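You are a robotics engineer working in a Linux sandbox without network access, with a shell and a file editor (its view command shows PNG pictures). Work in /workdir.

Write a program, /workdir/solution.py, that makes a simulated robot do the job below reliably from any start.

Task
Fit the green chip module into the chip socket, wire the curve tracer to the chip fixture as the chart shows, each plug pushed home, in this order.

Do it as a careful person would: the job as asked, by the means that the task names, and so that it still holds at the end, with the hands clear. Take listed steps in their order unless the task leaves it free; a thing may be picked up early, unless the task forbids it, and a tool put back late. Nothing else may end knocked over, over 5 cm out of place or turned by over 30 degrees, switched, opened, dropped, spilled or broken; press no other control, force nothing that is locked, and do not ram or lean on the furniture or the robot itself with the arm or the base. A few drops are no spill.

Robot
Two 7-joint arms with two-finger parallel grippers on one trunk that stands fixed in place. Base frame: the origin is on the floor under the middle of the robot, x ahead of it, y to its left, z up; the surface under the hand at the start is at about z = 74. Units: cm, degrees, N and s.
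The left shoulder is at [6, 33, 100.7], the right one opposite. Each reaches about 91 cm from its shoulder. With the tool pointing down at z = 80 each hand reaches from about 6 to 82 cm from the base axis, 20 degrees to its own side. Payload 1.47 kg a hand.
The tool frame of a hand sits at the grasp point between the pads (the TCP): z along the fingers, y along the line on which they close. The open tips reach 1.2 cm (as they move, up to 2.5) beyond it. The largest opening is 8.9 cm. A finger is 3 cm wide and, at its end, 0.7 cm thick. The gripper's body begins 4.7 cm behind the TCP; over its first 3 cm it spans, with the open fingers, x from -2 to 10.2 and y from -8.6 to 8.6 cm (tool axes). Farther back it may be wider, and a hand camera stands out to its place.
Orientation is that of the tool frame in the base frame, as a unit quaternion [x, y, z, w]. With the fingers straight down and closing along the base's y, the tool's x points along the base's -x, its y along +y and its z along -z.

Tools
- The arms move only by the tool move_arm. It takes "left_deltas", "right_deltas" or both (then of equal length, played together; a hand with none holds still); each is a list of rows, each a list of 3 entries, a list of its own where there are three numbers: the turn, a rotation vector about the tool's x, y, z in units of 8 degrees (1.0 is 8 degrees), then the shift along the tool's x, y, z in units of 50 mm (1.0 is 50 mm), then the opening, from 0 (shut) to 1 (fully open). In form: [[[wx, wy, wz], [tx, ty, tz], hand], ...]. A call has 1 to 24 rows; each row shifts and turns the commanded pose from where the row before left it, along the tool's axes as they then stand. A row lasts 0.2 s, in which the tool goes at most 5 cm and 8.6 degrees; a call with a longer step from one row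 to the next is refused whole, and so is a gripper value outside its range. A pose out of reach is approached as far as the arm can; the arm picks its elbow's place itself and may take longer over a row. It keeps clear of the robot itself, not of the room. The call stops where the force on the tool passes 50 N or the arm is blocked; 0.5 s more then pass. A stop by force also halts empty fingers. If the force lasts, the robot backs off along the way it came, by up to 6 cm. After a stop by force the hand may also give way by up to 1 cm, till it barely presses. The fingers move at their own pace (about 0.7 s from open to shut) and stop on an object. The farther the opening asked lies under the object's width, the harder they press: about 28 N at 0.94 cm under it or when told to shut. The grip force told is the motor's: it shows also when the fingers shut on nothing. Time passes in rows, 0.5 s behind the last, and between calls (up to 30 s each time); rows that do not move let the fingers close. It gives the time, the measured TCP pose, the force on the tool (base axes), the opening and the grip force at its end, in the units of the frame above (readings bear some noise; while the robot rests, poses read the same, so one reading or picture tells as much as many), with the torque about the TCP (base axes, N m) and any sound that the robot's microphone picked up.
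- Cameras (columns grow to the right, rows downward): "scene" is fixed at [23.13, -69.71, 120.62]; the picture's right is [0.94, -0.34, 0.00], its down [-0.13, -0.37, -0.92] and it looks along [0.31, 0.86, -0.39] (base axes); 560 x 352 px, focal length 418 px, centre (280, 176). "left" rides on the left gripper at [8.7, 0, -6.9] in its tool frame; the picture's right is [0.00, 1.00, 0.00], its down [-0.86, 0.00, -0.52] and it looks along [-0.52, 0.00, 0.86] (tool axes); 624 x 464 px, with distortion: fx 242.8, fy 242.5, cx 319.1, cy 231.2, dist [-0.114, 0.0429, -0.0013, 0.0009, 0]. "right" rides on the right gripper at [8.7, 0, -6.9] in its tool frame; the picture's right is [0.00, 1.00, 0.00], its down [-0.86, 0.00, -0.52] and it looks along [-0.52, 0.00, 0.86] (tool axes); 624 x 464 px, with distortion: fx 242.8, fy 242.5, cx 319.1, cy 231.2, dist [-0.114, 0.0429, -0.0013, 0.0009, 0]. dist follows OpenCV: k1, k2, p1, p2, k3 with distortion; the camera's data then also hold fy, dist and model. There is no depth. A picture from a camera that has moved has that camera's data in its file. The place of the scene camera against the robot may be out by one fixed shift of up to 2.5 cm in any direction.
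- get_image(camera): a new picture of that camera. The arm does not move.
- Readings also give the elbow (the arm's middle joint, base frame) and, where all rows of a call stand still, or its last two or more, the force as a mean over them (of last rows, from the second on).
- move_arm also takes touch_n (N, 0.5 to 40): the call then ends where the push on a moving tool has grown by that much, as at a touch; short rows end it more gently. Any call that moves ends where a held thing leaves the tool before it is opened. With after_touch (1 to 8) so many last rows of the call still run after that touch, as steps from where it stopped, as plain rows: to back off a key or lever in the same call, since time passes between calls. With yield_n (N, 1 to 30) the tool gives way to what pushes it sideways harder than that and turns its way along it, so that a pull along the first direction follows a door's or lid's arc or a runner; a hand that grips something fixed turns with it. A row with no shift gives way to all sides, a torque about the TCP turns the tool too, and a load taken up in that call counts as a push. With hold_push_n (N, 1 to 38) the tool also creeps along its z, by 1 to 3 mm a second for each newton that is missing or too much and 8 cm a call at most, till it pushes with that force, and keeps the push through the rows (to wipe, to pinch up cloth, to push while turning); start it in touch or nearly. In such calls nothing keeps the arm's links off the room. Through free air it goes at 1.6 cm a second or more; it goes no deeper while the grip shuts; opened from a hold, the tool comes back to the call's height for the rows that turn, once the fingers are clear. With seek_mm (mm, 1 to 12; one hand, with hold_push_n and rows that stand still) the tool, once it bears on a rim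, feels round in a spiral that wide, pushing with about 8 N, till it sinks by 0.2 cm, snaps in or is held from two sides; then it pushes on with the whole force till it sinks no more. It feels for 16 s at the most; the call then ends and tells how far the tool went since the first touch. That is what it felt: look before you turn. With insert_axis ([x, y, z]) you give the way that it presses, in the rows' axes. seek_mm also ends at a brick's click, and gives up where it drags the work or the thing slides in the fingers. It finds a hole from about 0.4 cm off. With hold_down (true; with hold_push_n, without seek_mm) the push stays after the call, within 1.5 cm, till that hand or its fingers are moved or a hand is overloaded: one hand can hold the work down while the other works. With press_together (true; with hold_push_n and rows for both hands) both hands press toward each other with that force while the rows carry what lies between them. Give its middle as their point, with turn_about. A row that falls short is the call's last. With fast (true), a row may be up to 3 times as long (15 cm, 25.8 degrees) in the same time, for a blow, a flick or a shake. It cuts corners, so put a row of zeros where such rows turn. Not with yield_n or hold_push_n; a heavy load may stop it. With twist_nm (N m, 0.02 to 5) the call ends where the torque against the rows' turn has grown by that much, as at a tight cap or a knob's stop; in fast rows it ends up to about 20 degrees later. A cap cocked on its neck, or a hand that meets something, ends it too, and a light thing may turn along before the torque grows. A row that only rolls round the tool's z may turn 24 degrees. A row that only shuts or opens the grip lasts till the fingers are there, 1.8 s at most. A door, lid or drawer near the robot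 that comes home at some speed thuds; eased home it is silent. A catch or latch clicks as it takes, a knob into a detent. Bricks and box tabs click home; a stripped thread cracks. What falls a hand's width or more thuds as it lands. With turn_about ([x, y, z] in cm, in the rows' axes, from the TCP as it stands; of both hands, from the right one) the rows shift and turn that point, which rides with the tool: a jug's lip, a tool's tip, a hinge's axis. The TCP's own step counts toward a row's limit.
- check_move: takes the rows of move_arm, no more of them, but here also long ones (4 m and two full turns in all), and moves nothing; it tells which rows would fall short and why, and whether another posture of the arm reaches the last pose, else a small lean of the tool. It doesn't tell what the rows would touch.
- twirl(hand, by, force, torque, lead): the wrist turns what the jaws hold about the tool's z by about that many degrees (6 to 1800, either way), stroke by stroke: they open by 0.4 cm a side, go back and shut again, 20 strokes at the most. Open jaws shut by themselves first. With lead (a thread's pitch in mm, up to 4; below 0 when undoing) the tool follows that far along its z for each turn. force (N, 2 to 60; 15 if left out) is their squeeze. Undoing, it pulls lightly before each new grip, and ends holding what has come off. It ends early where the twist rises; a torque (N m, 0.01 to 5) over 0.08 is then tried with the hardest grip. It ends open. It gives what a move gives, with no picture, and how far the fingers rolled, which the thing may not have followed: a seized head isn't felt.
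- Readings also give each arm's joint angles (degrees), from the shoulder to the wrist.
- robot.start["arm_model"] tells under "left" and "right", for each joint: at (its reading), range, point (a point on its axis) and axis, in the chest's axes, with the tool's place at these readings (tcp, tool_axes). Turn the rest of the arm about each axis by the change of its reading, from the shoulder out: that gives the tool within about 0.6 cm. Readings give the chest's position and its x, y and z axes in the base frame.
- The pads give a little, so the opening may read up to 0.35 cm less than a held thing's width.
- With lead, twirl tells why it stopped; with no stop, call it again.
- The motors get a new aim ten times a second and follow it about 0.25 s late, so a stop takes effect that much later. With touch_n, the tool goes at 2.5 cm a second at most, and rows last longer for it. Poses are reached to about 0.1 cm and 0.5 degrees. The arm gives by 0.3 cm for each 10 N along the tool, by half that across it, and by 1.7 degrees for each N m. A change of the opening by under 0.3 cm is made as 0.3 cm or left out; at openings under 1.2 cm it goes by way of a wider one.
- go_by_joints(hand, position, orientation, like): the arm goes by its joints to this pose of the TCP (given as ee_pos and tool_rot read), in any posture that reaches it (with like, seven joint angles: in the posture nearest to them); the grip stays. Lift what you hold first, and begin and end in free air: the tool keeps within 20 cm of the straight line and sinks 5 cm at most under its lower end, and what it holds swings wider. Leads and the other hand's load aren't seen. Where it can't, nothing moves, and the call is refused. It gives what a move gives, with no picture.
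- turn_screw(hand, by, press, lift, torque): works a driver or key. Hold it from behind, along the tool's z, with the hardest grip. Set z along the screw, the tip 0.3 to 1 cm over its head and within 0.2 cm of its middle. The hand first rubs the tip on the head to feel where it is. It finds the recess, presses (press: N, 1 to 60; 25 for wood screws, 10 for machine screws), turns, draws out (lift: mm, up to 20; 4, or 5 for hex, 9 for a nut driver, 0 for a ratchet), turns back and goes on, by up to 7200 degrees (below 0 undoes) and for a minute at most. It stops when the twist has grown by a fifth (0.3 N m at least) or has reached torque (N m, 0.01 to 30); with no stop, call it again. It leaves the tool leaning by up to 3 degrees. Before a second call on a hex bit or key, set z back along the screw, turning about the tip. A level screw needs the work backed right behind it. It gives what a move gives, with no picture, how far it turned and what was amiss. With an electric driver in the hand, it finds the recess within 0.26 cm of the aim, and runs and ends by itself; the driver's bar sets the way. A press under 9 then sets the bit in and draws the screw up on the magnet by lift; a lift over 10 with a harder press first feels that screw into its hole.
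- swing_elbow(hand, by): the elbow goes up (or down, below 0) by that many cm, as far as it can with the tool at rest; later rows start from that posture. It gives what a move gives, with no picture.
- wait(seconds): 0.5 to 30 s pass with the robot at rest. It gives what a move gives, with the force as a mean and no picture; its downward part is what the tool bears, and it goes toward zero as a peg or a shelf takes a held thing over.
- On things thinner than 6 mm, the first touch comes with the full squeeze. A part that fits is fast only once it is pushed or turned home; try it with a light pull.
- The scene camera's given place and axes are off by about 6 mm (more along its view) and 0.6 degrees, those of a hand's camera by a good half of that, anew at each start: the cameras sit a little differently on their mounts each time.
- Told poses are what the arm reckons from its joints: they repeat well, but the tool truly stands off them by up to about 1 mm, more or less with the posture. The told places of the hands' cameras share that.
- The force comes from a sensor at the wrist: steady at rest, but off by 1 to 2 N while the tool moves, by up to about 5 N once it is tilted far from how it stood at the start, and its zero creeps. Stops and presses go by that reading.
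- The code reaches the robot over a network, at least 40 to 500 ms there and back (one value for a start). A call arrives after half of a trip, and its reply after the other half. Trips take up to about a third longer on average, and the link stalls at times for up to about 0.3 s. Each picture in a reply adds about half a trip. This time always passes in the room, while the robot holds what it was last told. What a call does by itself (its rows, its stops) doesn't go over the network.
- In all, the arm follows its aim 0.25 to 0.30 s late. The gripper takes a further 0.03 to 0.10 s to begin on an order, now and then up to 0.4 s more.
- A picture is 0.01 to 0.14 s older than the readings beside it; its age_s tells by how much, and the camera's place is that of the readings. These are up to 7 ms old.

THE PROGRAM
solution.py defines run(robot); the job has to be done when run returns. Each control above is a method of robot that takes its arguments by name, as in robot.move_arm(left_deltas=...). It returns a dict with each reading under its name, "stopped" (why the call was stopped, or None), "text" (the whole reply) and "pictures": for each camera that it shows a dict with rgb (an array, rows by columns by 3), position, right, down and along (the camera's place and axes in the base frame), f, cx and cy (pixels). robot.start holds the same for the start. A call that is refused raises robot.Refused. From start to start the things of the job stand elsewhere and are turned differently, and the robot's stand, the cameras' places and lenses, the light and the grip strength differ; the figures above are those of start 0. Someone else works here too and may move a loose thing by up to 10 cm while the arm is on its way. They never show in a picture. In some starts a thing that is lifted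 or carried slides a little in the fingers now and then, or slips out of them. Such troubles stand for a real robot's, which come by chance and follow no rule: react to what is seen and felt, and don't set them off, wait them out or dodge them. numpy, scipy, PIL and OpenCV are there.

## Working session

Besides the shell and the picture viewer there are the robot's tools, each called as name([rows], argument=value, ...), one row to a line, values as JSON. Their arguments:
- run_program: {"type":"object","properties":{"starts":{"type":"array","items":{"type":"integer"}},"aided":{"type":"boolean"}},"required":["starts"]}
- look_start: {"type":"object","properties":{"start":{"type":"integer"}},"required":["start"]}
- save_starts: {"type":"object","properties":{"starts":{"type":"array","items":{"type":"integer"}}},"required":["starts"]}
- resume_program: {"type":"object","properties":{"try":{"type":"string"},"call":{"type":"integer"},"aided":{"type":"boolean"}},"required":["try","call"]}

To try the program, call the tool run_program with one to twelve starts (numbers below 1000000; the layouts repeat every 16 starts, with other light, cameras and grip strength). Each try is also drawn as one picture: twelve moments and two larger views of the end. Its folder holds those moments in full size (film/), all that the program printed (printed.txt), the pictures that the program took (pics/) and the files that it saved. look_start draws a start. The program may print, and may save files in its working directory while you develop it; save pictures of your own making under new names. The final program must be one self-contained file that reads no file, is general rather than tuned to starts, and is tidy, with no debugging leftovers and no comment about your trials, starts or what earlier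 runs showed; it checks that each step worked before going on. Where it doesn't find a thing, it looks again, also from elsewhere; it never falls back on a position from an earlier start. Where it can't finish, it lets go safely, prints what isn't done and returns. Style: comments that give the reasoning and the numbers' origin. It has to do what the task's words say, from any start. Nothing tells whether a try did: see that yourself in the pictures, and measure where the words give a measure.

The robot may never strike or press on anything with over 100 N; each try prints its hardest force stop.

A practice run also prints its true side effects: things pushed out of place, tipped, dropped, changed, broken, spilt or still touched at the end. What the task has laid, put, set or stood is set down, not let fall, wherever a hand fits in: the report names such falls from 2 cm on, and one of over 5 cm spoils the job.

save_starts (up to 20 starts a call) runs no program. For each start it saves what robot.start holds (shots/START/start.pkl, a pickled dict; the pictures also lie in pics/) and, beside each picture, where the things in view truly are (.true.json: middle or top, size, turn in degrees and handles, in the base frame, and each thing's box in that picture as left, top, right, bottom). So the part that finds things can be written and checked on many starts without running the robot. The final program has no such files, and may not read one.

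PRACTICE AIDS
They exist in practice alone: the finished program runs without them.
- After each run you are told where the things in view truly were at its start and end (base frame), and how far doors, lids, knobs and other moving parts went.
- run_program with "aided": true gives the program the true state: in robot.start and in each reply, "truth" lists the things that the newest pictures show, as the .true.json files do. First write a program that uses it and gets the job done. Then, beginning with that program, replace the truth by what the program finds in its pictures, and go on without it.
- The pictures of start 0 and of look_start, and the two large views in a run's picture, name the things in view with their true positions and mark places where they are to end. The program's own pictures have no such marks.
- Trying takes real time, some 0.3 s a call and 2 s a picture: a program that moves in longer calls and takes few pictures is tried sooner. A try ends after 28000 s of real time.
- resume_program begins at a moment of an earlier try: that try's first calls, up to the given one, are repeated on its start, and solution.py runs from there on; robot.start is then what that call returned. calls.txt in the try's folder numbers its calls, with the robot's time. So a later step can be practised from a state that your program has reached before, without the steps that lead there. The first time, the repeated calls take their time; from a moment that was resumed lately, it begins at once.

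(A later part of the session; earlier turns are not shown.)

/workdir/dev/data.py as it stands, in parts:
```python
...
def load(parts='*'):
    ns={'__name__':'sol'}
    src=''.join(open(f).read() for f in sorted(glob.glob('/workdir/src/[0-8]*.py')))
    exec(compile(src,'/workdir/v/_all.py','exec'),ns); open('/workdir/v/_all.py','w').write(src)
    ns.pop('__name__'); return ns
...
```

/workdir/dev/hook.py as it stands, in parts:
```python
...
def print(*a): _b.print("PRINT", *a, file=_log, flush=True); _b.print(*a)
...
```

View /workdir/v/p.png

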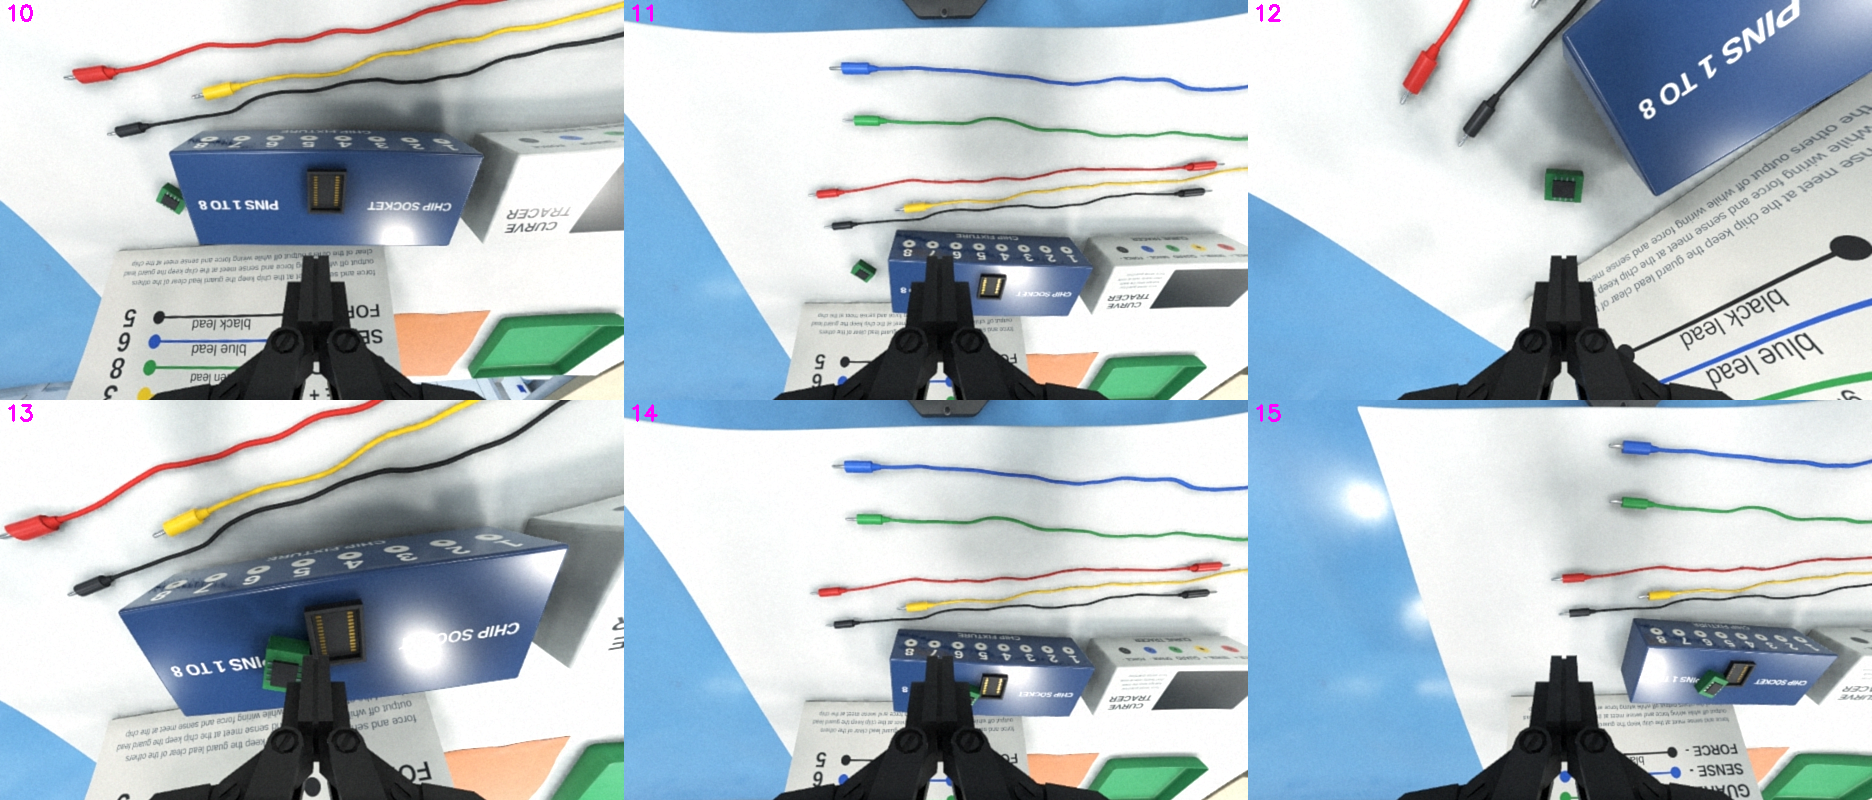

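```bash
cd /workdir; grep -n "PRINT\|  #\|passed its" runs/013_start58/log.txt | sed -E "s/np.float64//g; s/array//g" | cut -c1-200 | sed -n 5,110p
```

```text
32:  # chip [ 58.45 -25.39  26.  ] socket [  3.89   0.02 -74.  ]
37:  # took [ 58.45 -25.39  77.28] ((206.0), 0, 0) short 0.10 width 2.60
43:  # chip touch [ 0.01  0.01 -0.  ]
54:  # chip pressed [ 0.09 -0.    0.89] [-8.8 -4.1 19.5]
57:  # chip seated? 0.744632 [-0.27  0.    0.  ]
65:  # black wide [ 65.78 -23.88 283.5 ] near [([ 65.74, -23.96, 282.5 ])]
66:  # grasp {'cost': (0.0), 'position': ([ 65.61, -23.38,  76.65]), 'angles': ((282.5), 0, 0), 'opening': 2.2, 'square': True, 'along': 0.0, 'twist': 0.0}
71:  # took [ 65.61 -23.38  76.65] ((282.5), 0, 0) short 0.14 width 1.23
82:  # next black {'black': [], 'blue': ['black'], 'green': ['black'], 'yellow': ['green', 'black'], 'red': ['yellow', 'green', 'black']}
87:  # black wide [55.14 27.51 98.5 ] near [([55.36, 27.67, 98.5 ])]
88:  # grasp {'cost': (0.40000000000000013), 'position': ([55.45, 27.08, 76.65]), 'angles': ((98.5), 0, 0), 'opening': 1.8, 'square': True, 'along': 0.0, 'twist': 0.0}
93:  # took [55.45 27.08 76.65] ((98.5), 0, 0) short 0.16 width 1.23
96:  # sighted True [0.12 0.04 0.1 ]
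100:  # aim error [ 0.    0.05 -0.08]
102:  # touch at 0.33 [ 0.    0.02 -0.04] [-1.5  0.3  1.7]
104:  # seek to 1.35 [ 0.    0.02 -0.04]
108:  # sliding 1.7007780900937477 [-16.5   2.7   3.3]
110:  # limber 86.0 [20.6, 9.4, 4.8, 100.9, -0.8, 69.6, -154.3]
114:  # limber 30.0 [141.7, -28.2, -102.7, 99.4, -28.4, 75.7, -134.9]
118:  # braced [-11.62 -39.33  25.46] [ 0.1  0.  -0.1]
124:  # home False depth 2.92 force 16.6 [0.   0.56 0.1 ]
130:  # lay black [-13.35  -1.44   0.  ] beyond -inf
146:  # limber 86.0 [2.9, 55.4, -60.1, 45.3, 45.8, 96.3, 144.3]
152:  # limber 30.0 [100.0, -44.6, -81.1, 106.9, -44.0, 84.0, -151.8]
159:  # black wide [ 69.84  74.87 279.  ] near []
179:PRINT Trouble: no loose black plug was found
182:  # next blue {'blue': [], 'green': [], 'yellow': ['green'], 'red': ['yellow', 'green']}
187:  # blue wide [43.76 38.68 87.5 ] near [([43.88, 38.77, 88.5 ])]
188:  # grasp {'cost': (0.0), 'position': ([43.86, 38.17, 76.65]), 'angles': ((88.5), 0, 0), 'opening': 2.2, 'square': True, 'along': 0.0, 'twist': 0.0}
193:  # took [43.86 38.17 76.65] ((88.5), 0, 0) short 0.09 width 1.23
196:  # sighted True [-0.11  0.24  0.01]
200:  # aim error [ 0.    0.02 -0.04]
202:  # touch at 0.10 [ 0.    0.01 -0.07] [ 2.  -0.8 -0.4]
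204:  # seek to 0.52 [ 0.    0.02 -0.05]
212:  # sliding 1.655278761813648 [-19.   -0.3   4. ]
214:  # limber 86.0 [1.7, 31.7, 2.8, 68.9, -1.6, 79.6, -175.5]
218:  # limber 30.0 [142.2, -28.2, -103.2, 99.2, -28.5, 75.6, -135.0]
222:  # braced [-11.48 -39.48  25.49] [ 0.5 -0.2  0. ]
228:  # home False depth 2.79 force 17.2 [0.   0.53 0.36]
237:  # inspect curve tracer 3 3.35 [ 0.32 -0.05 -1.3 ]
240:  # next green {'green': [], 'yellow': ['green'], 'red': ['yellow', 'green']}
245:  # green wide [50.51 36.93 85.5 ] near [([50.63, 37.11, 86.  ])]
246:  # grasp {'cost': (0.0), 'position': ([50.59, 36.51, 76.65]), 'angles': ((86.0), 0, 0), 'opening': 2.2, 'square': True, 'along': 0.0, 'twist': 0.0}
251:  # took [50.59 36.51 76.65] ((86.0), 0, 0) short 0.04 width 1.23
254:  # sighted True [-0.07 -0.05 -0.01]
258:  # aim error [-0.   -0.    0.03]
260:  # touch at 0.55 [-0.   -0.03 -0.03] [ 0.3  1.2 -0.4]
267:  # sliding 1.7182839492398758 [-15.5   4.8   6. ]
269:  # limber 86.0 [25.0, 9.5, 0.0, 100.8, 0.1, 69.6, -154.9]
273:  # limber 30.0 [141.9, -28.1, -102.9, 99.4, -28.3, 75.5, -134.9]
277:  # braced [-10.86 -39.64  25.47] [0.3 0.1 0.1]
283:  # home False depth 2.78 force 18.5 [0.   0.15 0.13]
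290:  # lay green [-11.39   5.24   0.  ] beyond 0.2999999999999998
300:  # green wide [61.71 27.78 -1.5 ] near [([61.7 , 28.95, -4.5 ])]
301:  # grasp {'cost': (1.2433347702026367), 'position': ([61.1 , 29.  , 76.83]), 'angles': ((-4.5), 0, 0), 'opening': 2.2, 'square': False, 'along': 0.6, 'twist': 0.0}
302:243 [445/857] L travel/take/pick_plug/connect 3  [61.09, 28.93, 84.5] F [1.0, -0.2, 1.2] w 2.16 j [131, -46, -114, -151] STOP stops so far: 1, the hardest at 50 N | stopped in row 3 (left hand): t
308:  # green wide [61.61 27.8  -1.  ] near [([ 61.69,  28.99, 356.  ])]
309:  # grasp {'cost': (1.5674137926101683), 'position': ([60.31, 29.31, 76.76]), 'angles': ((356.0), 0, -6), 'opening': 2.2, 'square': False, 'along': 1.4, 'twist': 0.0}
310:249 [452/865] L travel/take/pick_plug/connect 3  [60.74, 29.71, 84.39] F [-2.0, 0.8, 3.5] w 2.24 j [125, -47, -112, -153] STOP stops so far: 2, the hardest at 55 N | stopped in row 3 (left hand): 
316:  # green wide [61.67 27.75 -1.5 ] near [([ 61.67,  28.99, 355.5 ])]
317:  # grasp {'cost': (1.4587153720855712), 'position': ([61.97, 28.96, 76.83]), 'angles': ((355.5), 0, 0), 'opening': 2.2, 'square': False, 'along': -0.3, 'twist': 0.0}
318:255 [458/873] L travel/take/pick_plug/connect 3  [62.31, 28.94, 84.54] F [-0.9, 0.2, 4.5] w 2.24 j [133, -47, -115, -151] STOP stops so far: 3, the hardest at 63 N | stopped in row 3 (left hand): 
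324:  # green wide [61.71 27.76 -1.  ] near [([ 61.7 ,  29.02, 355.  ])]
325:  # grasp {'cost': (1.5734384536743165), 'position': ([61.1 , 29.07, 76.83]), 'angles': ((535.0), 0, 0), 'opening': 2.2, 'square': False, 'along': 0.6, 'twist': 0.0}
327:262 [471/885] L travel/take/pick_plug/connect 4  [61.38, 29.0, 84.5] F [-1.5, -1.2, 4.1] w 2.2 j [148, -30, -139, 16] STOP stops so far: 4, the hardest at 63 N | stopped in row 4 (left hand): the 
334:  # green wide [61.67 27.75 -1.5 ] near [([ 61.73,  29.01, 355.  ])]
335:  # grasp {'cost': (1.6972573614120483), 'position': ([60.34, 29.13, 76.83]), 'angles': ((535.0), 0, 0), 'opening': 2.2, 'square': False, 'along': 1.4, 'twist': 0.0}
337:270 [492/903] L travel/take/pick_plug/connect 4  [60.71, 28.96, 84.47] F [-1.7, 0.6, 3.7] w 2.16 j [148, -29, -140, 15] STOP stops so far: 5, the hardest at 63 N | stopped in row 4 (left hand): th
344:  # green wide [61.66 27.76 -1.5 ] near [([ 61.74,  29.01, 354.5 ])]
345:  # grasp {'cost': (1.7425046968460083), 'position': ([62.04, 28.98, 76.83]), 'angles': ((534.5), 0, 0), 'opening': 2.2, 'square': False, 'along': -0.3, 'twist': 0.0}
347:278 [509/918] L travel/take/pick_plug/connect 4  [62.43, 28.95, 84.51] F [-2.1, 0.1, 4.7] w 2.16 j [150, -32, -140, 16] STOP stops so far: 6, the hardest at 63 N | stopped in row 4 (left hand): th
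354:  # green wide [61.68 27.75 -2.  ] near [([ 61.72,  28.96, 355.  ])]
355:  # grasp {'cost': (1.2438161373138428), 'position': ([61.12, 29.01, 76.83]), 'angles': ((355.0), 0, 0), 'opening': 2.2, 'square': False, 'along': 0.6, 'twist': 0.0}
356:285 [521/930] L travel/take/pick_plug/connect 3  [61.35, 28.78, 84.55] F [-1.8, 0.3, 3.2] w 1.64 j [131, -46, -113, -150] STOP stops so far: 7, the hardest at 67 N | stopped in row 3 (left hand): 
362:  # green wide [61.7  27.75 -2.  ] near [([ 61.7 ,  28.93, 354.5 ])]
363:  # grasp {'cost': (2.823814420700073), 'position': ([59.71, 29.12, 76.83]), 'angles': ((354.5), 0, 0), 'opening': 2.2, 'square': False, 'along': 2.0, 'twist': 0.0}
364:  # rake [61.7  28.93 74.6 ] gap 3.7550057031252955 (88.44020322917396, 0, -30)
365:291 [530/941] L travel/rake/pick_plug/connect 16  [62.85, 28.85, 84.3] F [0.8, -1.2, 0.8] w 0.0 j [146, -22, -146, -39] STOP stops so far: 8, the hardest at 67 N | stopped in row 16 (left hand): t
374:  # green wide [61.62 27.75 -1.5 ] near [([ 61.74,  28.99, 354.5 ])]
375:  # grasp {'cost': (2.9), 'position': ([55.76, 29.05, 76.51]), 'angles': ((359.5), 0, 0), 'opening': 1.8, 'square': False, 'along': 6, 'twist': 0.0}
376:  # rake [61.74 28.99 74.6 ] gap 3.713318470444472 (88.44020322917396, 0, -30)
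377:300 [547/960] L travel/rake/pick_plug/connect 16  [63.15, 28.97, 84.27] F [0.1, -0.8, 2.5] w 0.0 j [142, -24, -143, -32] STOP stops so far: 9, the hardest at 67 N | stopped in row 16 (left hand): 
386:  # green wide [61.62 27.78 -2.  ] near [([ 61.73,  28.95, 354.5 ])]
387:  # grasp {'cost': (2.9), 'position': ([55.75, 29.09, 76.51]), 'angles': ((354.5), 0, 0), 'opening': 1.8, 'square': False, 'along': 6, 'twist': 0.0}
388:  # rake [61.73 28.95 74.6 ] gap 3.7286065755391586 (88.44020322917294, 0, -30)
389:309 [564/979] L travel/rake/pick_plug/connect 16  [63.3, 28.88, 84.26] F [-0.8, -1.4, 1.3] w 0.0 j [140, -25, -140, -32] STOP stops so far: 10, the hardest at 67 N | stopped in row 16 (left hand):
398:  # green wide [61.65 27.74 -2.  ] near [([ 61.75,  29.01, 354.  ])]
399:  # grasp {'cost': (2.9), 'position': ([55.77, 29.11, 76.51]), 'angles': ((359.0), 0, 0), 'opening': 1.8, 'square': False, 'along': 6, 'twist': 0.0}
400:  # rake [61.75 29.01 74.6 ] gap 3.705084297100738 (88.44020322917396, 0, -30)
401:318 [580/996] L travel/rake/pick_plug/connect 16  [62.93, 29.07, 84.33] F [-0.6, -0.6, 2.7] w 0.0 j [136, -26, -135, -34] STOP stops so far: 11, the hardest at 67 N | stopped in row 16 (left hand)
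405:PRINT Trouble: the green plug would not go into the curve tracer
408:  # next yellow {'yellow': ['green', 'black'], 'red': ['yellow', 'green', 'black']}
412:  # green wide [61.66 27.78 -2.  ] near [([ 61.7 ,  29.01, 354.5 ])]
413:  # grasp {'cost': (1.2401387691497803), 'position': ([61.1 , 29.07, 76.83]), 'angles': ((354.5), 0, 0), 'opening': 2.2, 'square': False, 'along': 0.6, 'twist': 0.0}
414:327 [594/1013] L travel/take/pick_plug 3  [61.36, 28.97, 84.53] F [-1.3, -1.4, 3.8] w 1.72 j [127, -53, -106, -147] STOP stops so far: 12, the hardest at 67 N | stopped in row 3 (left hand): the f
417:  # next yellow {'yellow': ['green', 'black'], 'red': ['yellow', 'green', 'black']}
421:  # green wide [61.66 27.76 -2.5 ] near [([ 61.73,  28.96, 355.  ])]
422:  # grasp {'cost': (1.403495225906372), 'position': ([60.33, 29.08, 76.83]), 'angles': ((355.0), 0, 0), 'opening': 2.2, 'square': False, 'along': 1.4, 'twist': 0.0}
423:333 [602/1023] L travel/take/pick_plug 3  [60.57, 28.8, 84.54] F [-2.0, 0.2, 4.2] w 1.56 j [126, -52, -106, -146] STOP stops so far: 13, the hardest at 67 N | stopped in row 3 (left hand): the for
426:  # next yellow {'yellow': ['green', 'black'], 'red': ['yellow', 'green', 'black']}
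430:  # green wide [61.66 27.74 -2.  ] near [([ 61.76,  29.  , 353.5 ])]
431:  # grasp {'cost': (1.4416153955459594), 'position': ([62.06, 28.97, 76.83]), 'angles': ((353.5), 0, 0), 'opening': 2.2, 'square': False, 'along': -0.3, 'twist': 0.0}
432:339 [609/1033] L travel/take/pick_plug 3  [62.12, 28.85, 84.53] F [0.5, -0.2, 1.8] w 2.12 j [129, -54, -107, -149] STOP stops so far: 14, the hardest at 67 N | stopped in row 3 (left hand): the fo
435:  # next yellow {'yellow': ['green', 'black'], 'red': ['yellow', 'green', 'black']}
439:  # green wide [61.66 27.81 -2.5 ] near [([ 61.71,  28.99, 354.5 ])]
440:  # grasp {'cost': (1.5494901418685914), 'position': ([61.12, 29.05, 76.83]), 'angles': ((534.5), 0, 0), 'opening': 2.2, 'square': False, 'along': 0.6, 'twist': 0.0}
```

```bash
cd /workdir; W=330 ./lg 013 58 94 137; for s in 48 49 50 51 53 55 56 57 60 62; do echo == $s; grep "# sliding\|# braced\|# home" runs/013_start$s/log.txt | cut -c1-100; done
```

```text
78 [129/219] L connect 18 {'touch_n': 6.0} [57.64, 25.05, 86.37] F [-0.1, -0.5, -0.3] w 1.23 j [126, -46, -104, -139]  
79 PIC 21 left insert/connect
  # sighted True [0.12 0.04 0.1 ]
80 [131/228] L insert/connect 5  [59.22, 20.5, 80.27] F [0.4, -0.7, -0.4] w 1.23 j [132, -56, -111, -138]  
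81 [132/233] L insert/connect 1  [60.32, 20.56, 80.26] F [0.1, -0.2, 0.0] w 1.23 j [133, -57, -111, -139]  
82 [134/236] L insert/connect 1  [61.0, 20.43, 80.4] F [0.3, -0.6, -0.4] w 1.23 j [135, -57, -112, -140]  
  # aim error [ 0.    0.05 -0.08]
83 [136/246] L insert/connect 7 {'touch_n': 4} [62.01, 20.46, 80.36] F [-1.5, 0.3, 1.7] w 1.23 j [136, -58, -112, -140] STOP 
  # touch at 0.33 [ 0.    0.02 -0.04] [-1.5  0.3  1.7]
84 [151/285] L insert/connect 4 {'hold_push_n': 8, 'seek_mm': 5, 'insert_axis': [-1, 0, 0]} [63.13, 20.59, 80.48] F [-1.9, -0.5, -0.8] w 1.23 j [137, -62, -111, -144] STOP the left tool went since the first touch: [0.62, 0.11, 0.08] | stopped in row 4 (left hand): it sank and bears again, or is held from two sides; the commanded
  # seek to 1.35 [ 0.    0.02 -0.04]
85 [152/289] L insert/connect 5  [63.16, 20.58, 80.5] F [-15.3, 4.0, 5.1] w 1.23 j [137, -62, -111, -144]  
86 [154/292] L insert/connect 2  [63.35, 20.54, 80.45] F [-16.5, 3.2, 3.8] w 1.2 j [138, -63, -111, -144]  
87 [155/295] L insert/connect 2  [63.51, 20.5, 80.42] F [-16.5, 2.7, 3.3] w 1.2 j [138, -63, -111, -144]  
  # sliding 1.7007780900937477 [-16.5   2.7   3.3]
88 check right hand would fall short: row 1, 2 (row 1: the arm is stretched; short by 6.1 cm and 6.0 degrees; no clear posture reaches the last pose from here)
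  # limber 86.0 [20.6, 9.4, 4.8, 100.9, -0.8, 69.6, -154.3]
89 [157/298] R travel/limber/brace/insert/connect 1  [53.52, -10.75, 99.45] F [0.5, 0.0, 0.2] w 0.0 j [21, 10, 5, -154]  
90 [160/305] R unwind/limber/brace/insert/connect 0  [53.51, -10.81, 99.5] F [0.1, 0.0, 0.2] w 0.0 j [142, -28, -103, -135]  heard: snap
91 check right hand would fall short: row 1, 2 (row 1: joint 1 at its end (1 is at the shoulder); short by 11.6 cm and 13.0 degrees; no clear posture reaches the last po
  # limber 30.0 [141.7, -28.2, -102.7, 99.4, -28.4, 75.7, -134.9]
92 [162/307] R travel/limber/brace/insert/connect 1  [53.51, -10.7, 99.56] F [0.1, -0.1, 0.0] w 0.0 j [142, -28, -103, -135]  
93 [165/314] R unwind/limber/brace/insert/connect 0  [53.51, -10.8, 99.46] F [0.1, 0.0, -0.1] w 0.0 j [27, 10, -2, -155]  
94 check right hand would fall short: row 1, 2 (row 1: the arm is stretched; short by 6.1 cm and 6.0 degrees; no clear posture reaches the last pose from here)
  # braced [-11.62 -39.33  25.46] [ 0.1  0.  -0.1]
95 [167/318] L insert/connect 2  [63.95, 20.41, 80.4] F [-14.0, 1.0, 2.4] w 1.2 j [138, -63, -111, -144]  
96 [168/323] L insert/connect 2  [64.15, 20.29, 80.39] F [-10.3, -2.4, -0.1] w 1.2 j [139, -63, -111, -144]  
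97 [169/327] L insert/connect 2  [64.35, 20.19, 80.38] F [-10.5, -4.8, -1.5] w 1.23 j [139, -64, -111, -144]  
98 [170/332] L insert/connect 2  [64.55, 20.09, 80.36] F [-9.1, -6.0, -3.0] w 1.23 j [139, -64, -111, -144]  
99 [172/337] L insert/connect 2  [64.7, 20.03, 80.35] F [-16.6, -3.5, 0.0] w 1.23 j [140, -64, -112, -144]  
  # home False depth 2.92 force 16.6 [0.   0.56 0.1 ]
100 [173/341] L insert/connect 1  [64.56, 20.12, 80.36] F [4.3, -7.8, -5.4] w 1.23 j [139, -64, -111, -144]  
101 [176/355] L insert/connect 24 {'touch_n': 9} [62.6, 20.77, 80.37] F [-3.5, 2.6, -0.2] w 1.23 j [136, -62, -110, -143] STOP 
102 [177/357] L insert/connect 1  [62.6, 20.77, 80.38] F [-3.1, 2.8, -0.5] w 1.23 j [136, -62, -110, -143]  
103 [179/359] R insert/connect 2  [53.57, -10.82, 105.48] F [0.4, -0.1, 0.5] w 0.0 j [26, 9, -2, -155]  
104 [180/361] R travel/insert/connect 2  [53.49, -10.65, 99.54] F [0.5, 0.3, 0.7] w 0.0 j [26, 10, -1, -155]  
  # lay black [-13.35  -1.44   0.  ] beyond -inf
105 [182/365] L set_down/lay_plug/connect 15 {'touch_n': 6.0} [62.5, 20.83, 80.4] F [-3.0, 1.7, -0.1] w 1.23 j [135, -62, -110, -143] STOP 
106 [183/367] L set_down/lay_plug/connect 1  [62.69, 20.75, 79.89] F [-14.4, 6.8, 30.7] w 1.23 j [135, -63, -110, -143]  
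107 [184/369] L set_down/lay_plug/connect 8 {'touch_n': 3} [62.71, 20.72, 79.82] F [-1.9, 0.5, -0.9] w 1.23 j [135, -63, -110, -143] STOP 
108 [185/372] L grip/set_down/lay_plug/connect 1  [62.64, 20.77, 79.77] F [0.0, -0.4, -0.6] w 1.79 j [136, -63, -110, -142]  
109 [188/374] L travel/lookout/search/seek_plug/connect 7  [54.45, 36.39, 99.55] F [0.4, -0.8, 0.3] w 1.79 j [100, -42, -82, -153]  
110 PIC 22 left lookout/search/seek_plug/connect
111 [191/377] L travel/lookout/search/seek_plug/connect 4  [57.47, 53.58, 99.52] F [-0.1, -0.2, -0.4] w 1.79 j [100, -48, -92, -172]  
== 48
  # home True depth 1.63 force 8.1 [ 0.    0.02 -0.03]
  # home True depth 1.48 force 11.6 [-0.    0.07 -0.01]
  # home True depth 1.64 force 14.2 [-0.    0.01 -0.05]
  # home True depth 1.46 force 15.7 [ 0.    0.02 -0.  ]
  # home True depth 1.43 force 1.2 [-0.   -0.   -0.04]
  # home True depth 1.65 force 15.1 [ 0.01 -0.08  0.15]
  # home True depth 1.68 force 14.4 [ 0.   -0.06  0.13]
  # home True depth 1.64 force 10.9 [ 0.01 -0.07  0.1 ]
  # home True depth 1.45 force 8.6 [ 0.01 -0.07  0.11]
  # home True depth 1.56 force 8.1 [ 0.   -0.06  0.09]
== 49
  # home True depth 1.49 force 13.0 [ 0.   -0.12 -0.01]
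  # home True depth 1.49 force 17.5 [ 0.   -0.01 -0.02]
  # sliding 1.0277837396609133 [-29.4   6.   18.9]
  # braced [  8.24 -12.1   10.23] [-8.5 -8.2 24.2]
  # home False depth 2.14 force 35.9 [-0.    0.05  0.67]
  # home True depth 1.49 force 14.3 [ 0.   -0.04 -0.02]
  # home True depth 1.67 force 15.1 [ 0.   -0.08  0.08]
  # home True depth 1.44 force 14.5 [0.   0.01 0.3 ]
  # home True depth 1.69 force 10.2 [0.  0.  0.1]
  # home True depth 1.54 force 9.4 [0.   0.04 0.27]
  # home True depth 1.70 force 17.0 [0.   0.03 0.14]
  # home True depth 1.71 force 14.0 [0.   0.01 0.14]
== 50
  # home True depth 1.12 force 14.2 [ 0.   -0.    0.01]
  # home True depth 1.47 force 18.1 [-0.    0.08  0.09]
  # home True depth 1.14 force -0.3 [ 0.   -0.08 -0.  ]
  # home True depth 1.30 force 13.4 [-0.    0.03 -0.01]
  # home True depth 1.26 force 17.4 [ 0.   -0.02  0.01]
  # home True depth 1.66 force 8.9 [0.   0.02 0.16]
  # home True depth 1.56 force 9.5 [-0.   -0.03  0.15]
  # home True depth 1.59 force 0.3 [-0.   -0.06  0.14]
  # home True depth 1.48 force 14.9 [-0.   -0.11  0.13]
  # home True depth 1.79 force 14.5 [-0.   -0.07  0.11]
== 51
  # sliding 1.1030869515954227 [-29.6   7.   11.6]
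  # braced [  8.26 -12.18  10.14] [-6.4 -5.1 21.5]
  # home True depth 1.71 force 23.9 [ 0.   -0.03  0.27]
  # sliding 1.73047973666223 [-13.2   0.1  -1.2]
  # braced [  8.2  -12.21  10.13] [-6.7 -5.9 21.8]
  # home True depth 2.29 force 27.7 [-0.    0.35  0.35]
  # home True depth 1.53 force 12.7 [ 0.   -0.07  0.05]
  # home True depth 1.25 force -0.9 [ 0.   -0.07 -0.03]
  # home True depth 1.84 force 17.2 [-0.02 -0.21  0.09]
  # sliding 1.6709788540787829 [-16.5  -2.5   4.9]
  # braced [ 8.13  1.13 10.25] [-8.1  8.5 20.8]
  # home True depth 2.18 force 16.3 [0.03 0.2  0.17]
  # home True depth 1.58 force 8.3 [0.01 0.08 0.02]
  # home True depth 1.42 force 10.5 [0.01 0.09 0.03]
== 53
  # sliding 1.653748846749203 [-7.8  2.   3.3]
  # braced [  8.2  -12.09  10.18] [-10.8  -7.9  19.3]
  # home False depth 2.86 force 24.6 [-0.   -0.12  0.2 ]
  # home True depth 1.61 force 8.9 [ 0.    0.01 -0.03]
  # home True depth 1.84 force 16.6 [0.   0.02 0.02]
  # home True depth 1.73 force 13.4 [-0.   -0.02 -0.  ]
  # sliding 1.7334340478744241 [-16.9   1.3   6.4]
  # braced [-14.1  -38.87  25.47] [ 0.3 -0.2  0.5]
  # home True depth 2.19 force 17.9 [-0.   -0.11  0.11]
  # home True depth 1.58 force 9.6 [-0.   -0.02  0.41]
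  # home True depth 1.71 force 17.2 [0.   0.06 0.18]
  # home True depth 1.55 force 10.8 [0.   0.04 0.12]
== 55
  # home True depth 1.62 force 12.5 [ 0.   -0.01 -0.02]
  # home True depth 1.71 force 10.4 [-0.    0.02  0.04]
  # home True depth 1.75 force 19.0 [-0.    0.08  0.14]
  # home True depth 1.60 force 1.1 [-0.    0.02 -0.02]
  # home True depth 1.63 force 11.4 [ 0.   -0.02 -0.01]
  # home True depth 1.68 force 16.3 [0.   0.01 0.13]
  # home True depth 1.80 force 17.6 [0.   0.01 0.15]
  # home True depth 1.78 force 8.7 [-0.   -0.03  0.12]
  # home True depth 1.67 force 9.3 [0.   0.01 0.11]
  # home True depth 1.64 force 12.6 [0.   0.01 0.14]
== 56
  # home True depth 1.71 force 21.2 [-0.    0.14  0.23]
  # home True depth 1.35 force 8.2 [ 0.   -0.01 -0.01]
  # home True depth 1.47 force 10.8 [-0.    0.03 -0.06]
  # home True depth 1.47 force 11.0 [ 0.   -0.02 -0.02]
  # home True depth 1.55 force 15.1 [ 0.   -0.04 -0.01]
  # home True depth 1.51 force 12.3 [-0.   -0.08  0.17]
  # home True depth 1.59 force 2.2 [-0.   -0.04  0.12]
  # home True depth 1.76 force 15.5 [-0.   -0.05  0.18]
  # sliding 0.6195022910609275 [-26.7  -4.6  11.9]
  # braced [ 8.12  7.57 10.21] [-7.3  5.6 22.5]
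  # home False depth 2.23 force 22.0 [0.   0.09 0.69]
  # home True depth 1.44 force 12.0 [-0.   -0.08  0.14]
== 57
  # sliding 1.7150399022568565 [-17.8  10.5   4. ]
  # braced [  8.09 -12.02  10.28] [-7.3 -6.1 22.3]
  # home True depth 2.06 force 15.3 [0.   0.36 0.31]
  # sliding 1.70728926031136 [-21.1   1.5   6.7]
  # braced [  8.21 -12.25  10.29] [-7.3 -7.3 22. ]
  # home False depth 2.89 force 32.0 [-0.    0.25  0.74]
  # home True depth 1.66 force 13.2 [ 0.   -0.11  0.1 ]
  # home True depth 1.60 force 8.5 [ 0.   -0.02 -0.04]
  # home True depth 1.54 force 15.6 [ 0.   -0.04  0.06]
  # home True depth 1.63 force 15.3 [-0.    0.05  0.15]
  # home True depth 1.60 force 18.3 [-0.    0.04  0.17]
  # home True depth 1.62 force 17.0 [ 0.   -0.    0.18]
  # home True depth 1.60 force 9.9 [ 0.   -0.03  0.12]
  # home True depth 1.65 force 10.4 [ 0.   -0.01  0.16]
== 60
  # home True depth 1.48 force 14.8 [-0.    0.02  0.04]
  # home True depth 1.45 force 11.3 [-0.    0.01  0.05]
  # home True depth 1.53 force 15.8 [-0.    0.01  0.18]
  # home True depth 1.52 force 14.8 [-0.    0.01  0.15]
  # home True depth 1.53 force 16.0 [-0.    0.    0.08]
  # home True depth 1.68 force 16.2 [ 0.   -0.06  0.13]
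  # home True depth 1.72 force 8.5 [ 0.   -0.01  0.12]
  # sliding 0.3881124781869372 [-28.   -5.5  15.3]
  # braced [ 8.1   0.99 10.11] [-6.8  7.5 24.4]
  # home False depth 2.55 force 20.3 [-0.01  0.22  0.49]
  # home True depth 1.60 force 15.7 [ 0.   -0.02  0.1 ]
  # home True depth 1.69 force 18.8 [ 0.   -0.04  0.15]
== 62
  # sliding 0.9162505915050215 [-28.    6.2  12.2]
  # braced [-13.23 -36.74  25.52] [-0.3 -0.1  0. ]
  # home False depth 2.49 force 12.6 [-0.    0.14  0.51]
  # home True depth 1.47 force 14.3 [-0.    0.08  0.01]
  # home True depth 1.41 force 12.6 [-0.    0.03 -0.01]
  # home True depth 1.06 force 8.0 [-0.    0.03 -0.04]
  # sliding 1.8965194172897875 [-11.7  -1.4   2. ]
  # braced [ 7.95 13.93 10.23] [-8.2  4.4 23. ]
  # home True depth 2.27 force 19.1 [-0.01 -0.29  0.23]
  # home True depth 1.56 force 11.4 [0.01 0.06 0.04]
  # home True depth 1.43 force 0.8 [0.02 0.08 0.08]
  # home True depth 1.60 force 9.0 [0.01 0.04 0.06]
```

```bash
cd /workdir; for s in 49 51 56 60 62 53 57; do n=$(grep -n "# sliding" runs/013_start$s/log.txt | head -1 | cut -d: -f1); echo "== $s"; W=260 ./lg 013 $s $((n-12)) $n | grep -v "PIC\|# took" | sed -E 's/ j \[[^]]*\]//; s/insert\/connect//; s/stops so far[^|]*//' ; done
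```

```text
== 49
  # sighted True [-0.01  0.04  0.  ]
107 [187/385] L  5  [49.28, 14.54, 80.09] F [-0.2, 0.4, -0.4] w 1.21  
108 [188/388] L  1  [50.22, 14.59, 80.21] F [-0.1, 0.4, -0.1] w 1.21  
109 [189/391] L  1  [51.02, 14.56, 80.08] F [-0.1, 0.2, -0.1] w 1.21  
  # aim error [-0.    0.    0.04]
110 [192/397] L  6 {'touch_n': 4} [51.9, 14.59, 80.18] F [0.0, 0.4, -0.5] w 1.21 STOP 
  # touch at 0.26 [ 0.   -0.03 -0.06] [ 0.   0.4 -0.5]
111 [209/452] L  4 {'hold_push_n': 8, 'seek_mm': 5, 'insert_axis': [-1, 0, 0]} [52.63, 14.44, 80.13] F [-11.4, 4.4, 12.6] w 1.21  the left tool went since the first touch: [0.61, -0.14, -0.03]
  # seek to 0.97 [ 0.   -0.02  0.05]
112 [211/456] L  5  [52.68, 14.43, 80.08] F [-20.9, 4.9, 16.4] w 1.21  
113 [212/459] L  2  [52.7, 14.44, 80.08] F [-24.8, 6.1, 18.2] w 1.21  
114 [213/462] L  2  [52.75, 14.44, 80.04] F [-29.4, 6.0, 18.9] w 1.21  
  # sliding 1.0277837396609133 [-29.4   6.   18.9]
== 51
146 [228/447] L  5  [54.18, 13.46, 80.13] F [0.3, 0.7, -0.3] w 1.19  
147 [228/450] L  1  [55.21, 13.54, 80.13] F [0.5, 0.4, -0.1] w 1.19  
148 [229/452] L  1  [56.06, 13.45, 80.16] F [0.5, 0.5, -0.4] w 1.19  
  # aim error [-0.    0.03 -0.02]
149 [231/458] L  6 {'touch_n': 4} [56.96, 13.52, 80.15] F [0.5, 0.5, -0.4] w 1.19 STOP 
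  # touch at 0.31 [ 0.   -0.03 -0.01] [ 0.5  0.5 -0.4]
150 [248/509] L  4 {'hold_push_n': 8, 'seek_mm': 5, 'insert_axis': [-1, 0, 0]} [57.64, 13.36, 80.11] F [-3.2, 0.6, 5.2] w 1.25  the left tool went since the first touch: [0.57, -0.16, -0.05] | 
  # seek to 0.98 [ 0.   -0.03  0.04]
151 [250/513] L  5  [57.73, 13.35, 80.1] F [-18.2, 4.7, 9.7] w 1.25  
152 [251/515] L  2  [57.76, 13.35, 80.08] F [-21.9, 5.7, 11.0] w 1.25  
153 [252/517] L  2  [57.78, 13.36, 80.08] F [-25.9, 7.0, 11.1] w 1.25  
154 [253/519] L  2  [57.83, 13.37, 80.05] F [-29.6, 7.0, 11.6] w 1.25  
  # sliding 1.1030869515954227 [-29.6   7.   11.6]
== 56
  # sighted True [0.04 0.01 0.06]
372 [690/1617] R  5  [57.02, -15.83, 80.39] F [-0.4, -0.1, -0.3] w 1.19  
373 [691/1620] R  1  [57.98, -15.89, 80.36] F [-0.2, -0.1, -0.3] w 1.19  
374 [692/1624] R  1  [58.89, -15.84, 80.48] F [-0.1, -0.1, -0.3] w 1.19  
  # aim error [-0.   -0.05 -0.07]
375 [695/1631] R  6 {'touch_n': 4} [59.88, -15.9, 80.5] F [-0.6, 0.4, -0.3] w 1.19 STOP 
  # touch at 0.47 [-0.   -0.03 -0.09] [-0.6  0.4 -0.3]
376 [697/1636] R  5  [60.02, -15.86, 80.47] F [-11.4, -1.5, 5.8] w 1.19  
377 [698/1638] R  2  [60.04, -15.85, 80.48] F [-16.7, -3.0, 8.1] w 1.19  
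378 [699/1641] R  2  [60.05, -15.85, 80.48] F [-22.1, -4.0, 10.1] w 1.19  
379 [701/1643] R  2  [60.07, -15.85, 80.48] F [-26.7, -4.6, 11.9] w 1.19  
  # sliding 0.6195022910609275 [-26.7  -4.6  11.9]
== 60
  # sighted True [-0.02  0.02  0.01]
330 [518/1337] R  5  [43.47, -13.45, 80.3] F [-0.5, -0.3, -0.5] w 1.19  
331 [519/1340] R  1  [44.38, -13.37, 80.31] F [-0.4, -0.2, -0.5] w 1.19  
332 [520/1342] R  1  [45.27, -13.3, 80.28] F [-0.4, -0.4, -0.6] w 1.19  
  # aim error [-0.    0.01  0.03]
333 [522/1349] R  6 {'touch_n': 4} [46.22, -13.23, 80.41] F [-0.7, -0.2, -0.4] w 1.19 STOP 
  # touch at 0.38 [ 0.   -0.03 -0.1 ] [-0.7 -0.2 -0.4]
334 [524/1352] R  5  [46.24, -13.19, 80.44] F [-13.2, -2.3, 5.7] w 1.19  
335 [525/1354] R  2  [46.25, -13.18, 80.44] F [-17.7, -3.8, 9.7] w 1.19  
336 [526/1356] R  2  [46.26, -13.18, 80.45] F [-22.3, -4.1, 12.1] w 1.19  
337 [527/1358] R  2  [46.26, -13.17, 80.47] F [-28.0, -5.5, 15.3] w 1.19  
  # sliding 0.3881124781869372 [-28.   -5.5  15.3]
== 62
  # sighted True [-0.02  0.01 -0.03]
169 [262/474] L  5  [54.43, 33.49, 80.08] F [0.0, -0.2, -0.1] w 1.25  
170 [263/477] L  1  [55.37, 33.61, 80.12] F [0.3, 0.1, -0.4] w 1.25  
171 [264/481] L  1  [56.2, 33.46, 80.16] F [0.1, -0.1, -0.1] w 1.25  
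  # aim error [-0.    0.04 -0.03]
172 [266/487] L  6 {'touch_n': 4} [56.99, 33.48, 80.16] F [1.4, -1.0, -0.7] w 1.25 STOP 
  # touch at 0.20 [-0.    0.03 -0.04] [ 1.4 -1.  -0.7]
173 [283/535] L  4 {'hold_push_n': 8, 'seek_mm': 5, 'insert_axis': [-1, 0, 0]} [57.62, 33.31, 80.2] F [-10.3, 3.7, 8.4] w 1.25  the left tool went since the first touch: [0.51, -0.17, 0.03]
  # seek to 0.81 [-0.    0.04 -0.05]
174 [284/540] L  5  [57.71, 33.33, 80.06] F [-21.7, 4.6, 10.6] w 1.25  
175 [286/543] L  2  [57.78, 33.33, 80.01] F [-28.0, 6.2, 12.2] w 1.25  
  # sliding 0.9162505915050215 [-28.    6.2  12.2]
== 53
  # sighted True [0.02 0.04 0.03]
62 [106/162] L  5  [49.19, 33.5, 80.14] F [0.3, 0.4, 0.3] w 1.19  
63 [107/166] L  1  [50.15, 33.56, 80.17] F [0.3, 0.1, -0.1] w 1.19  
64 [108/168] L  1  [50.95, 33.52, 80.17] F [0.3, 0.2, -0.3] w 1.19  
  # aim error [0.   0.02 0.02]
65 [110/175] L  6 {'touch_n': 4} [52.13, 33.53, 80.21] F [-1.0, 1.0, -1.3] w 1.19  
  # touch at 0.55 [-0.   -0.   -0.02] [-1.   1.  -1.3]
66 [112/181] L  5  [52.7, 33.55, 80.19] F [-3.0, 1.3, -0.1] w 1.19  
67 [113/185] L  2  [52.84, 33.55, 80.22] F [-6.3, 1.6, 1.7] w 1.19  
68 [114/188] L  2  [52.97, 33.54, 80.22] F [-10.6, 1.8, 3.6] w 1.19  
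69 [115/191] L  2  [53.24, 33.55, 80.2] F [-7.8, 2.0, 3.3] w 1.19  
  # sliding 1.653748846749203 [-7.8  2.   3.3]
== 57
  # sighted True [-0.03 -0.01 -0.03]
74 [94/152] L  5  [49.19, 10.43, 80.32] F [0.5, 0.2, 0.0] w 1.24  
75 [95/156] L  1  [50.18, 10.5, 80.14] F [0.1, 0.3, -0.1] w 1.24  
76 [95/159] L  1  [50.94, 10.45, 80.27] F [0.1, -0.2, 0.0] w 1.24  
  # aim error [-0.   -0.   -0.02]
77 [98/167] L  7 {'touch_n': 4} [51.93, 10.45, 80.28] F [0.9, -0.3, -0.1] w 1.24 STOP 
  # touch at 0.34 [-0.   -0.01 -0.03] [ 0.9 -0.3 -0.1]
78 [115/216] L  4 {'hold_push_n': 8, 'seek_mm': 5, 'insert_axis': [-1, 0, 0]} [52.91, 10.2, 80.39] F [-12.5, 11.4, 4.4] w 1.24  the left tool went since the first touch: [0.82, -0.24, 0.09]
  # seek to 1.21 [0.   0.11 0.04]
79 [116/220] L  5  [53.01, 10.12, 80.28] F [-19.5, 11.8, 6.2] w 1.24  
80 [117/224] L  2  [53.28, 10.08, 80.22] F [-17.7, 10.6, 4.2] w 1.24  
81 [118/226] L  2  [53.45, 10.04, 80.19] F [-17.8, 10.5, 4.0] w 1.24  
  # sliding 1.7150399022568565 [-17.8  10.5   4. ]
```

```bash
cd /workdir; for s in 48 49 50 51 53 55 56 57 58 60 62; do echo "$s snaps $(grep -c 'heard:.*snap' runs/013_start$s/log.txt) slips $(grep -c 'left the tool' runs/013_start$s/log.txt) touch: $(grep -o 'touch at [-0-9.]*' runs/013_start$s/log.txt | cut -d' ' -f3 | tr '\n' ' ') | insp: $(grep '# inspect' runs/013_start$s/log.txt | awk '{printf "%s ", substr($6,1,4)}')"; done; grep -h -o "heard:.*" runs/013_*/log.txt | cut -c1-40 | sort | uniq -c; python3 - <<'E'
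import pickle,glob,numpy as np
np.set_printoptions(precision=2,suppress=True)
f=sorted(glob.glob('shots/*/start.pkl'))[0]; d=pickle.load(open(f,'rb'))
m=d['arm_model']['right']
print(m.keys() if isinstance(m,dict) else type(m))
print(m)
E
```

```text
48 snaps 10 slips 0 touch: 0.49 0.42 0.51 0.36 0.12 0.41 0.45 0.39 0.46 0.57  | insp: 3.05 3.25 3.35 3.35 3.3 3.40 3.35 3.35 3.55 4.25 
49 snaps 9 slips 0 touch: 0.02 0.31 0.26 0.37 0.19 -0.07 0.42 0.15 0.32 0.39  | insp: 3.05 3.05 3.55 3.2 3.1 3.15 3.1 3.25 3.05 3.3 
50 snaps 10 slips 1 touch: 0.23 0.08 0.30 0.33 -0.23 0.55 0.44 0.25 0.42 0.56  | insp: 3.25 3.0 3.25 3.15 3.15 3.3 3.25 3.2 3.1 3.2 
51 snaps 8 slips 1 touch: 0.31 -0.13 0.17 0.17 0.42 0.43 0.53 0.40  | insp: 3.15 3.05 2.9 3.3 3.25 3.45 3.3 3.2 
53 snaps 8 slips 0 touch: 0.55 0.57 0.38 0.49 0.32 -0.03 0.43 0.43  | insp: 3.35 3.2 3.2 3.2 2.9 3.25 3.3 3.35 
55 snaps 10 slips 0 touch: 0.50 0.48 0.34 0.34 0.51 0.43 0.36 0.58 0.45 0.52  | insp: 3.25 3.15 3.05 3.2 3.3 3.40 3.5 3.3 3.25 3.75 
56 snaps 9 slips 0 touch: 0.31 0.40 0.38 0.45 0.13 0.21 0.32 0.49 0.47 0.35  | insp: 3.2 3.25 3.1 3.15 3.15 3.3 3.2 3.2 3.85 3.75 
57 snaps 9 slips 0 touch: 0.34 0.37 0.18 0.55 0.06 0.49 0.41 0.39 0.41 0.42  | insp: 3.05 3.05 3.05 3.05 3.15 3.2 3.2 3.1 3.2 3.45 
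58 snaps 7 slips 0 touch: 0.33 0.10 0.55 -0.59 -0.43 0.63 0.53 0.59 0.53 0.53 0.59 0.53 0.55 0.55 0.55 0.62 0.54 0.46 0.49 0.56 0.48 0.43  | insp: 3.35 3.15 3.2 3.15 3.2 3.2 3.35 
60 snaps 9 slips 0 touch: 0.38 0.39 0.33 -0.00 0.41 0.46 0.45 0.38 0.53 0.41  | insp: 3.1 3.2 3.2 3.15 3.2 3.1 3.15 4.15 3.05 4.35 
62 snaps 7 slips 0 touch: 0.20 0.26 0.41 0.43 0.28 0.19 0.12 0.56  | insp: 3.75 3.1 3.1 3.25 3.05 3.25 3.25 3.45 
     74 heard: snap
      3 heard: snap | stopped in row 4 (left han
      3 heard: snap | stopped in row 4 (right ha
     10 heard: snap | stops so far: 1, the harde
      6 heard: snap | stops so far: 15, the hard
dict_keys(['at', 'range', 'point', 'axis', 'slides', 'tcp', 'tool_axes'])
{'at': [36.45, -9.01, 3.43, 104.18, 0.56, 84.86, -140.17], 'range': [[-175.0, 175.0], [-116.0, 118.0], [-175.0, 175.0], [-3.0, 181.0], [-175.0, 175.0], [-95.0, 178.0], [-175.0, 175.0]], 'point': [[6.0, -33.0, 0.0], [6.0, -33.0, 0.0], [2.31, -35.73, 28.94], [6.29, -32.4, 29.76], [32.99, -10.06, 34.38], [32.99, -10.06, 34.38], [38.82, -5.2, 24.68]], 'axis': [[0.0, 0.0, 1.0], [-0.5941, 0.8044, 0.0], [-0.126, -0.093, 0.9877], [-0.6406, 0.7678, -0.0094], [0.7653, 0.6374, -0.0903], [-0.64, 0.7684, 0.0004], [-0.0008, -0.0002, -1.0]], 'slides': [False, False, False, False, False, False, False], 'tcp': [38.81, -5.21, 9.7], 'tool_axes': [[-1.0, 0.0008, 0.0008], [0.0008, 1.0, -0.0002], [-0.0008, -0.0002, -1.0]]}
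```

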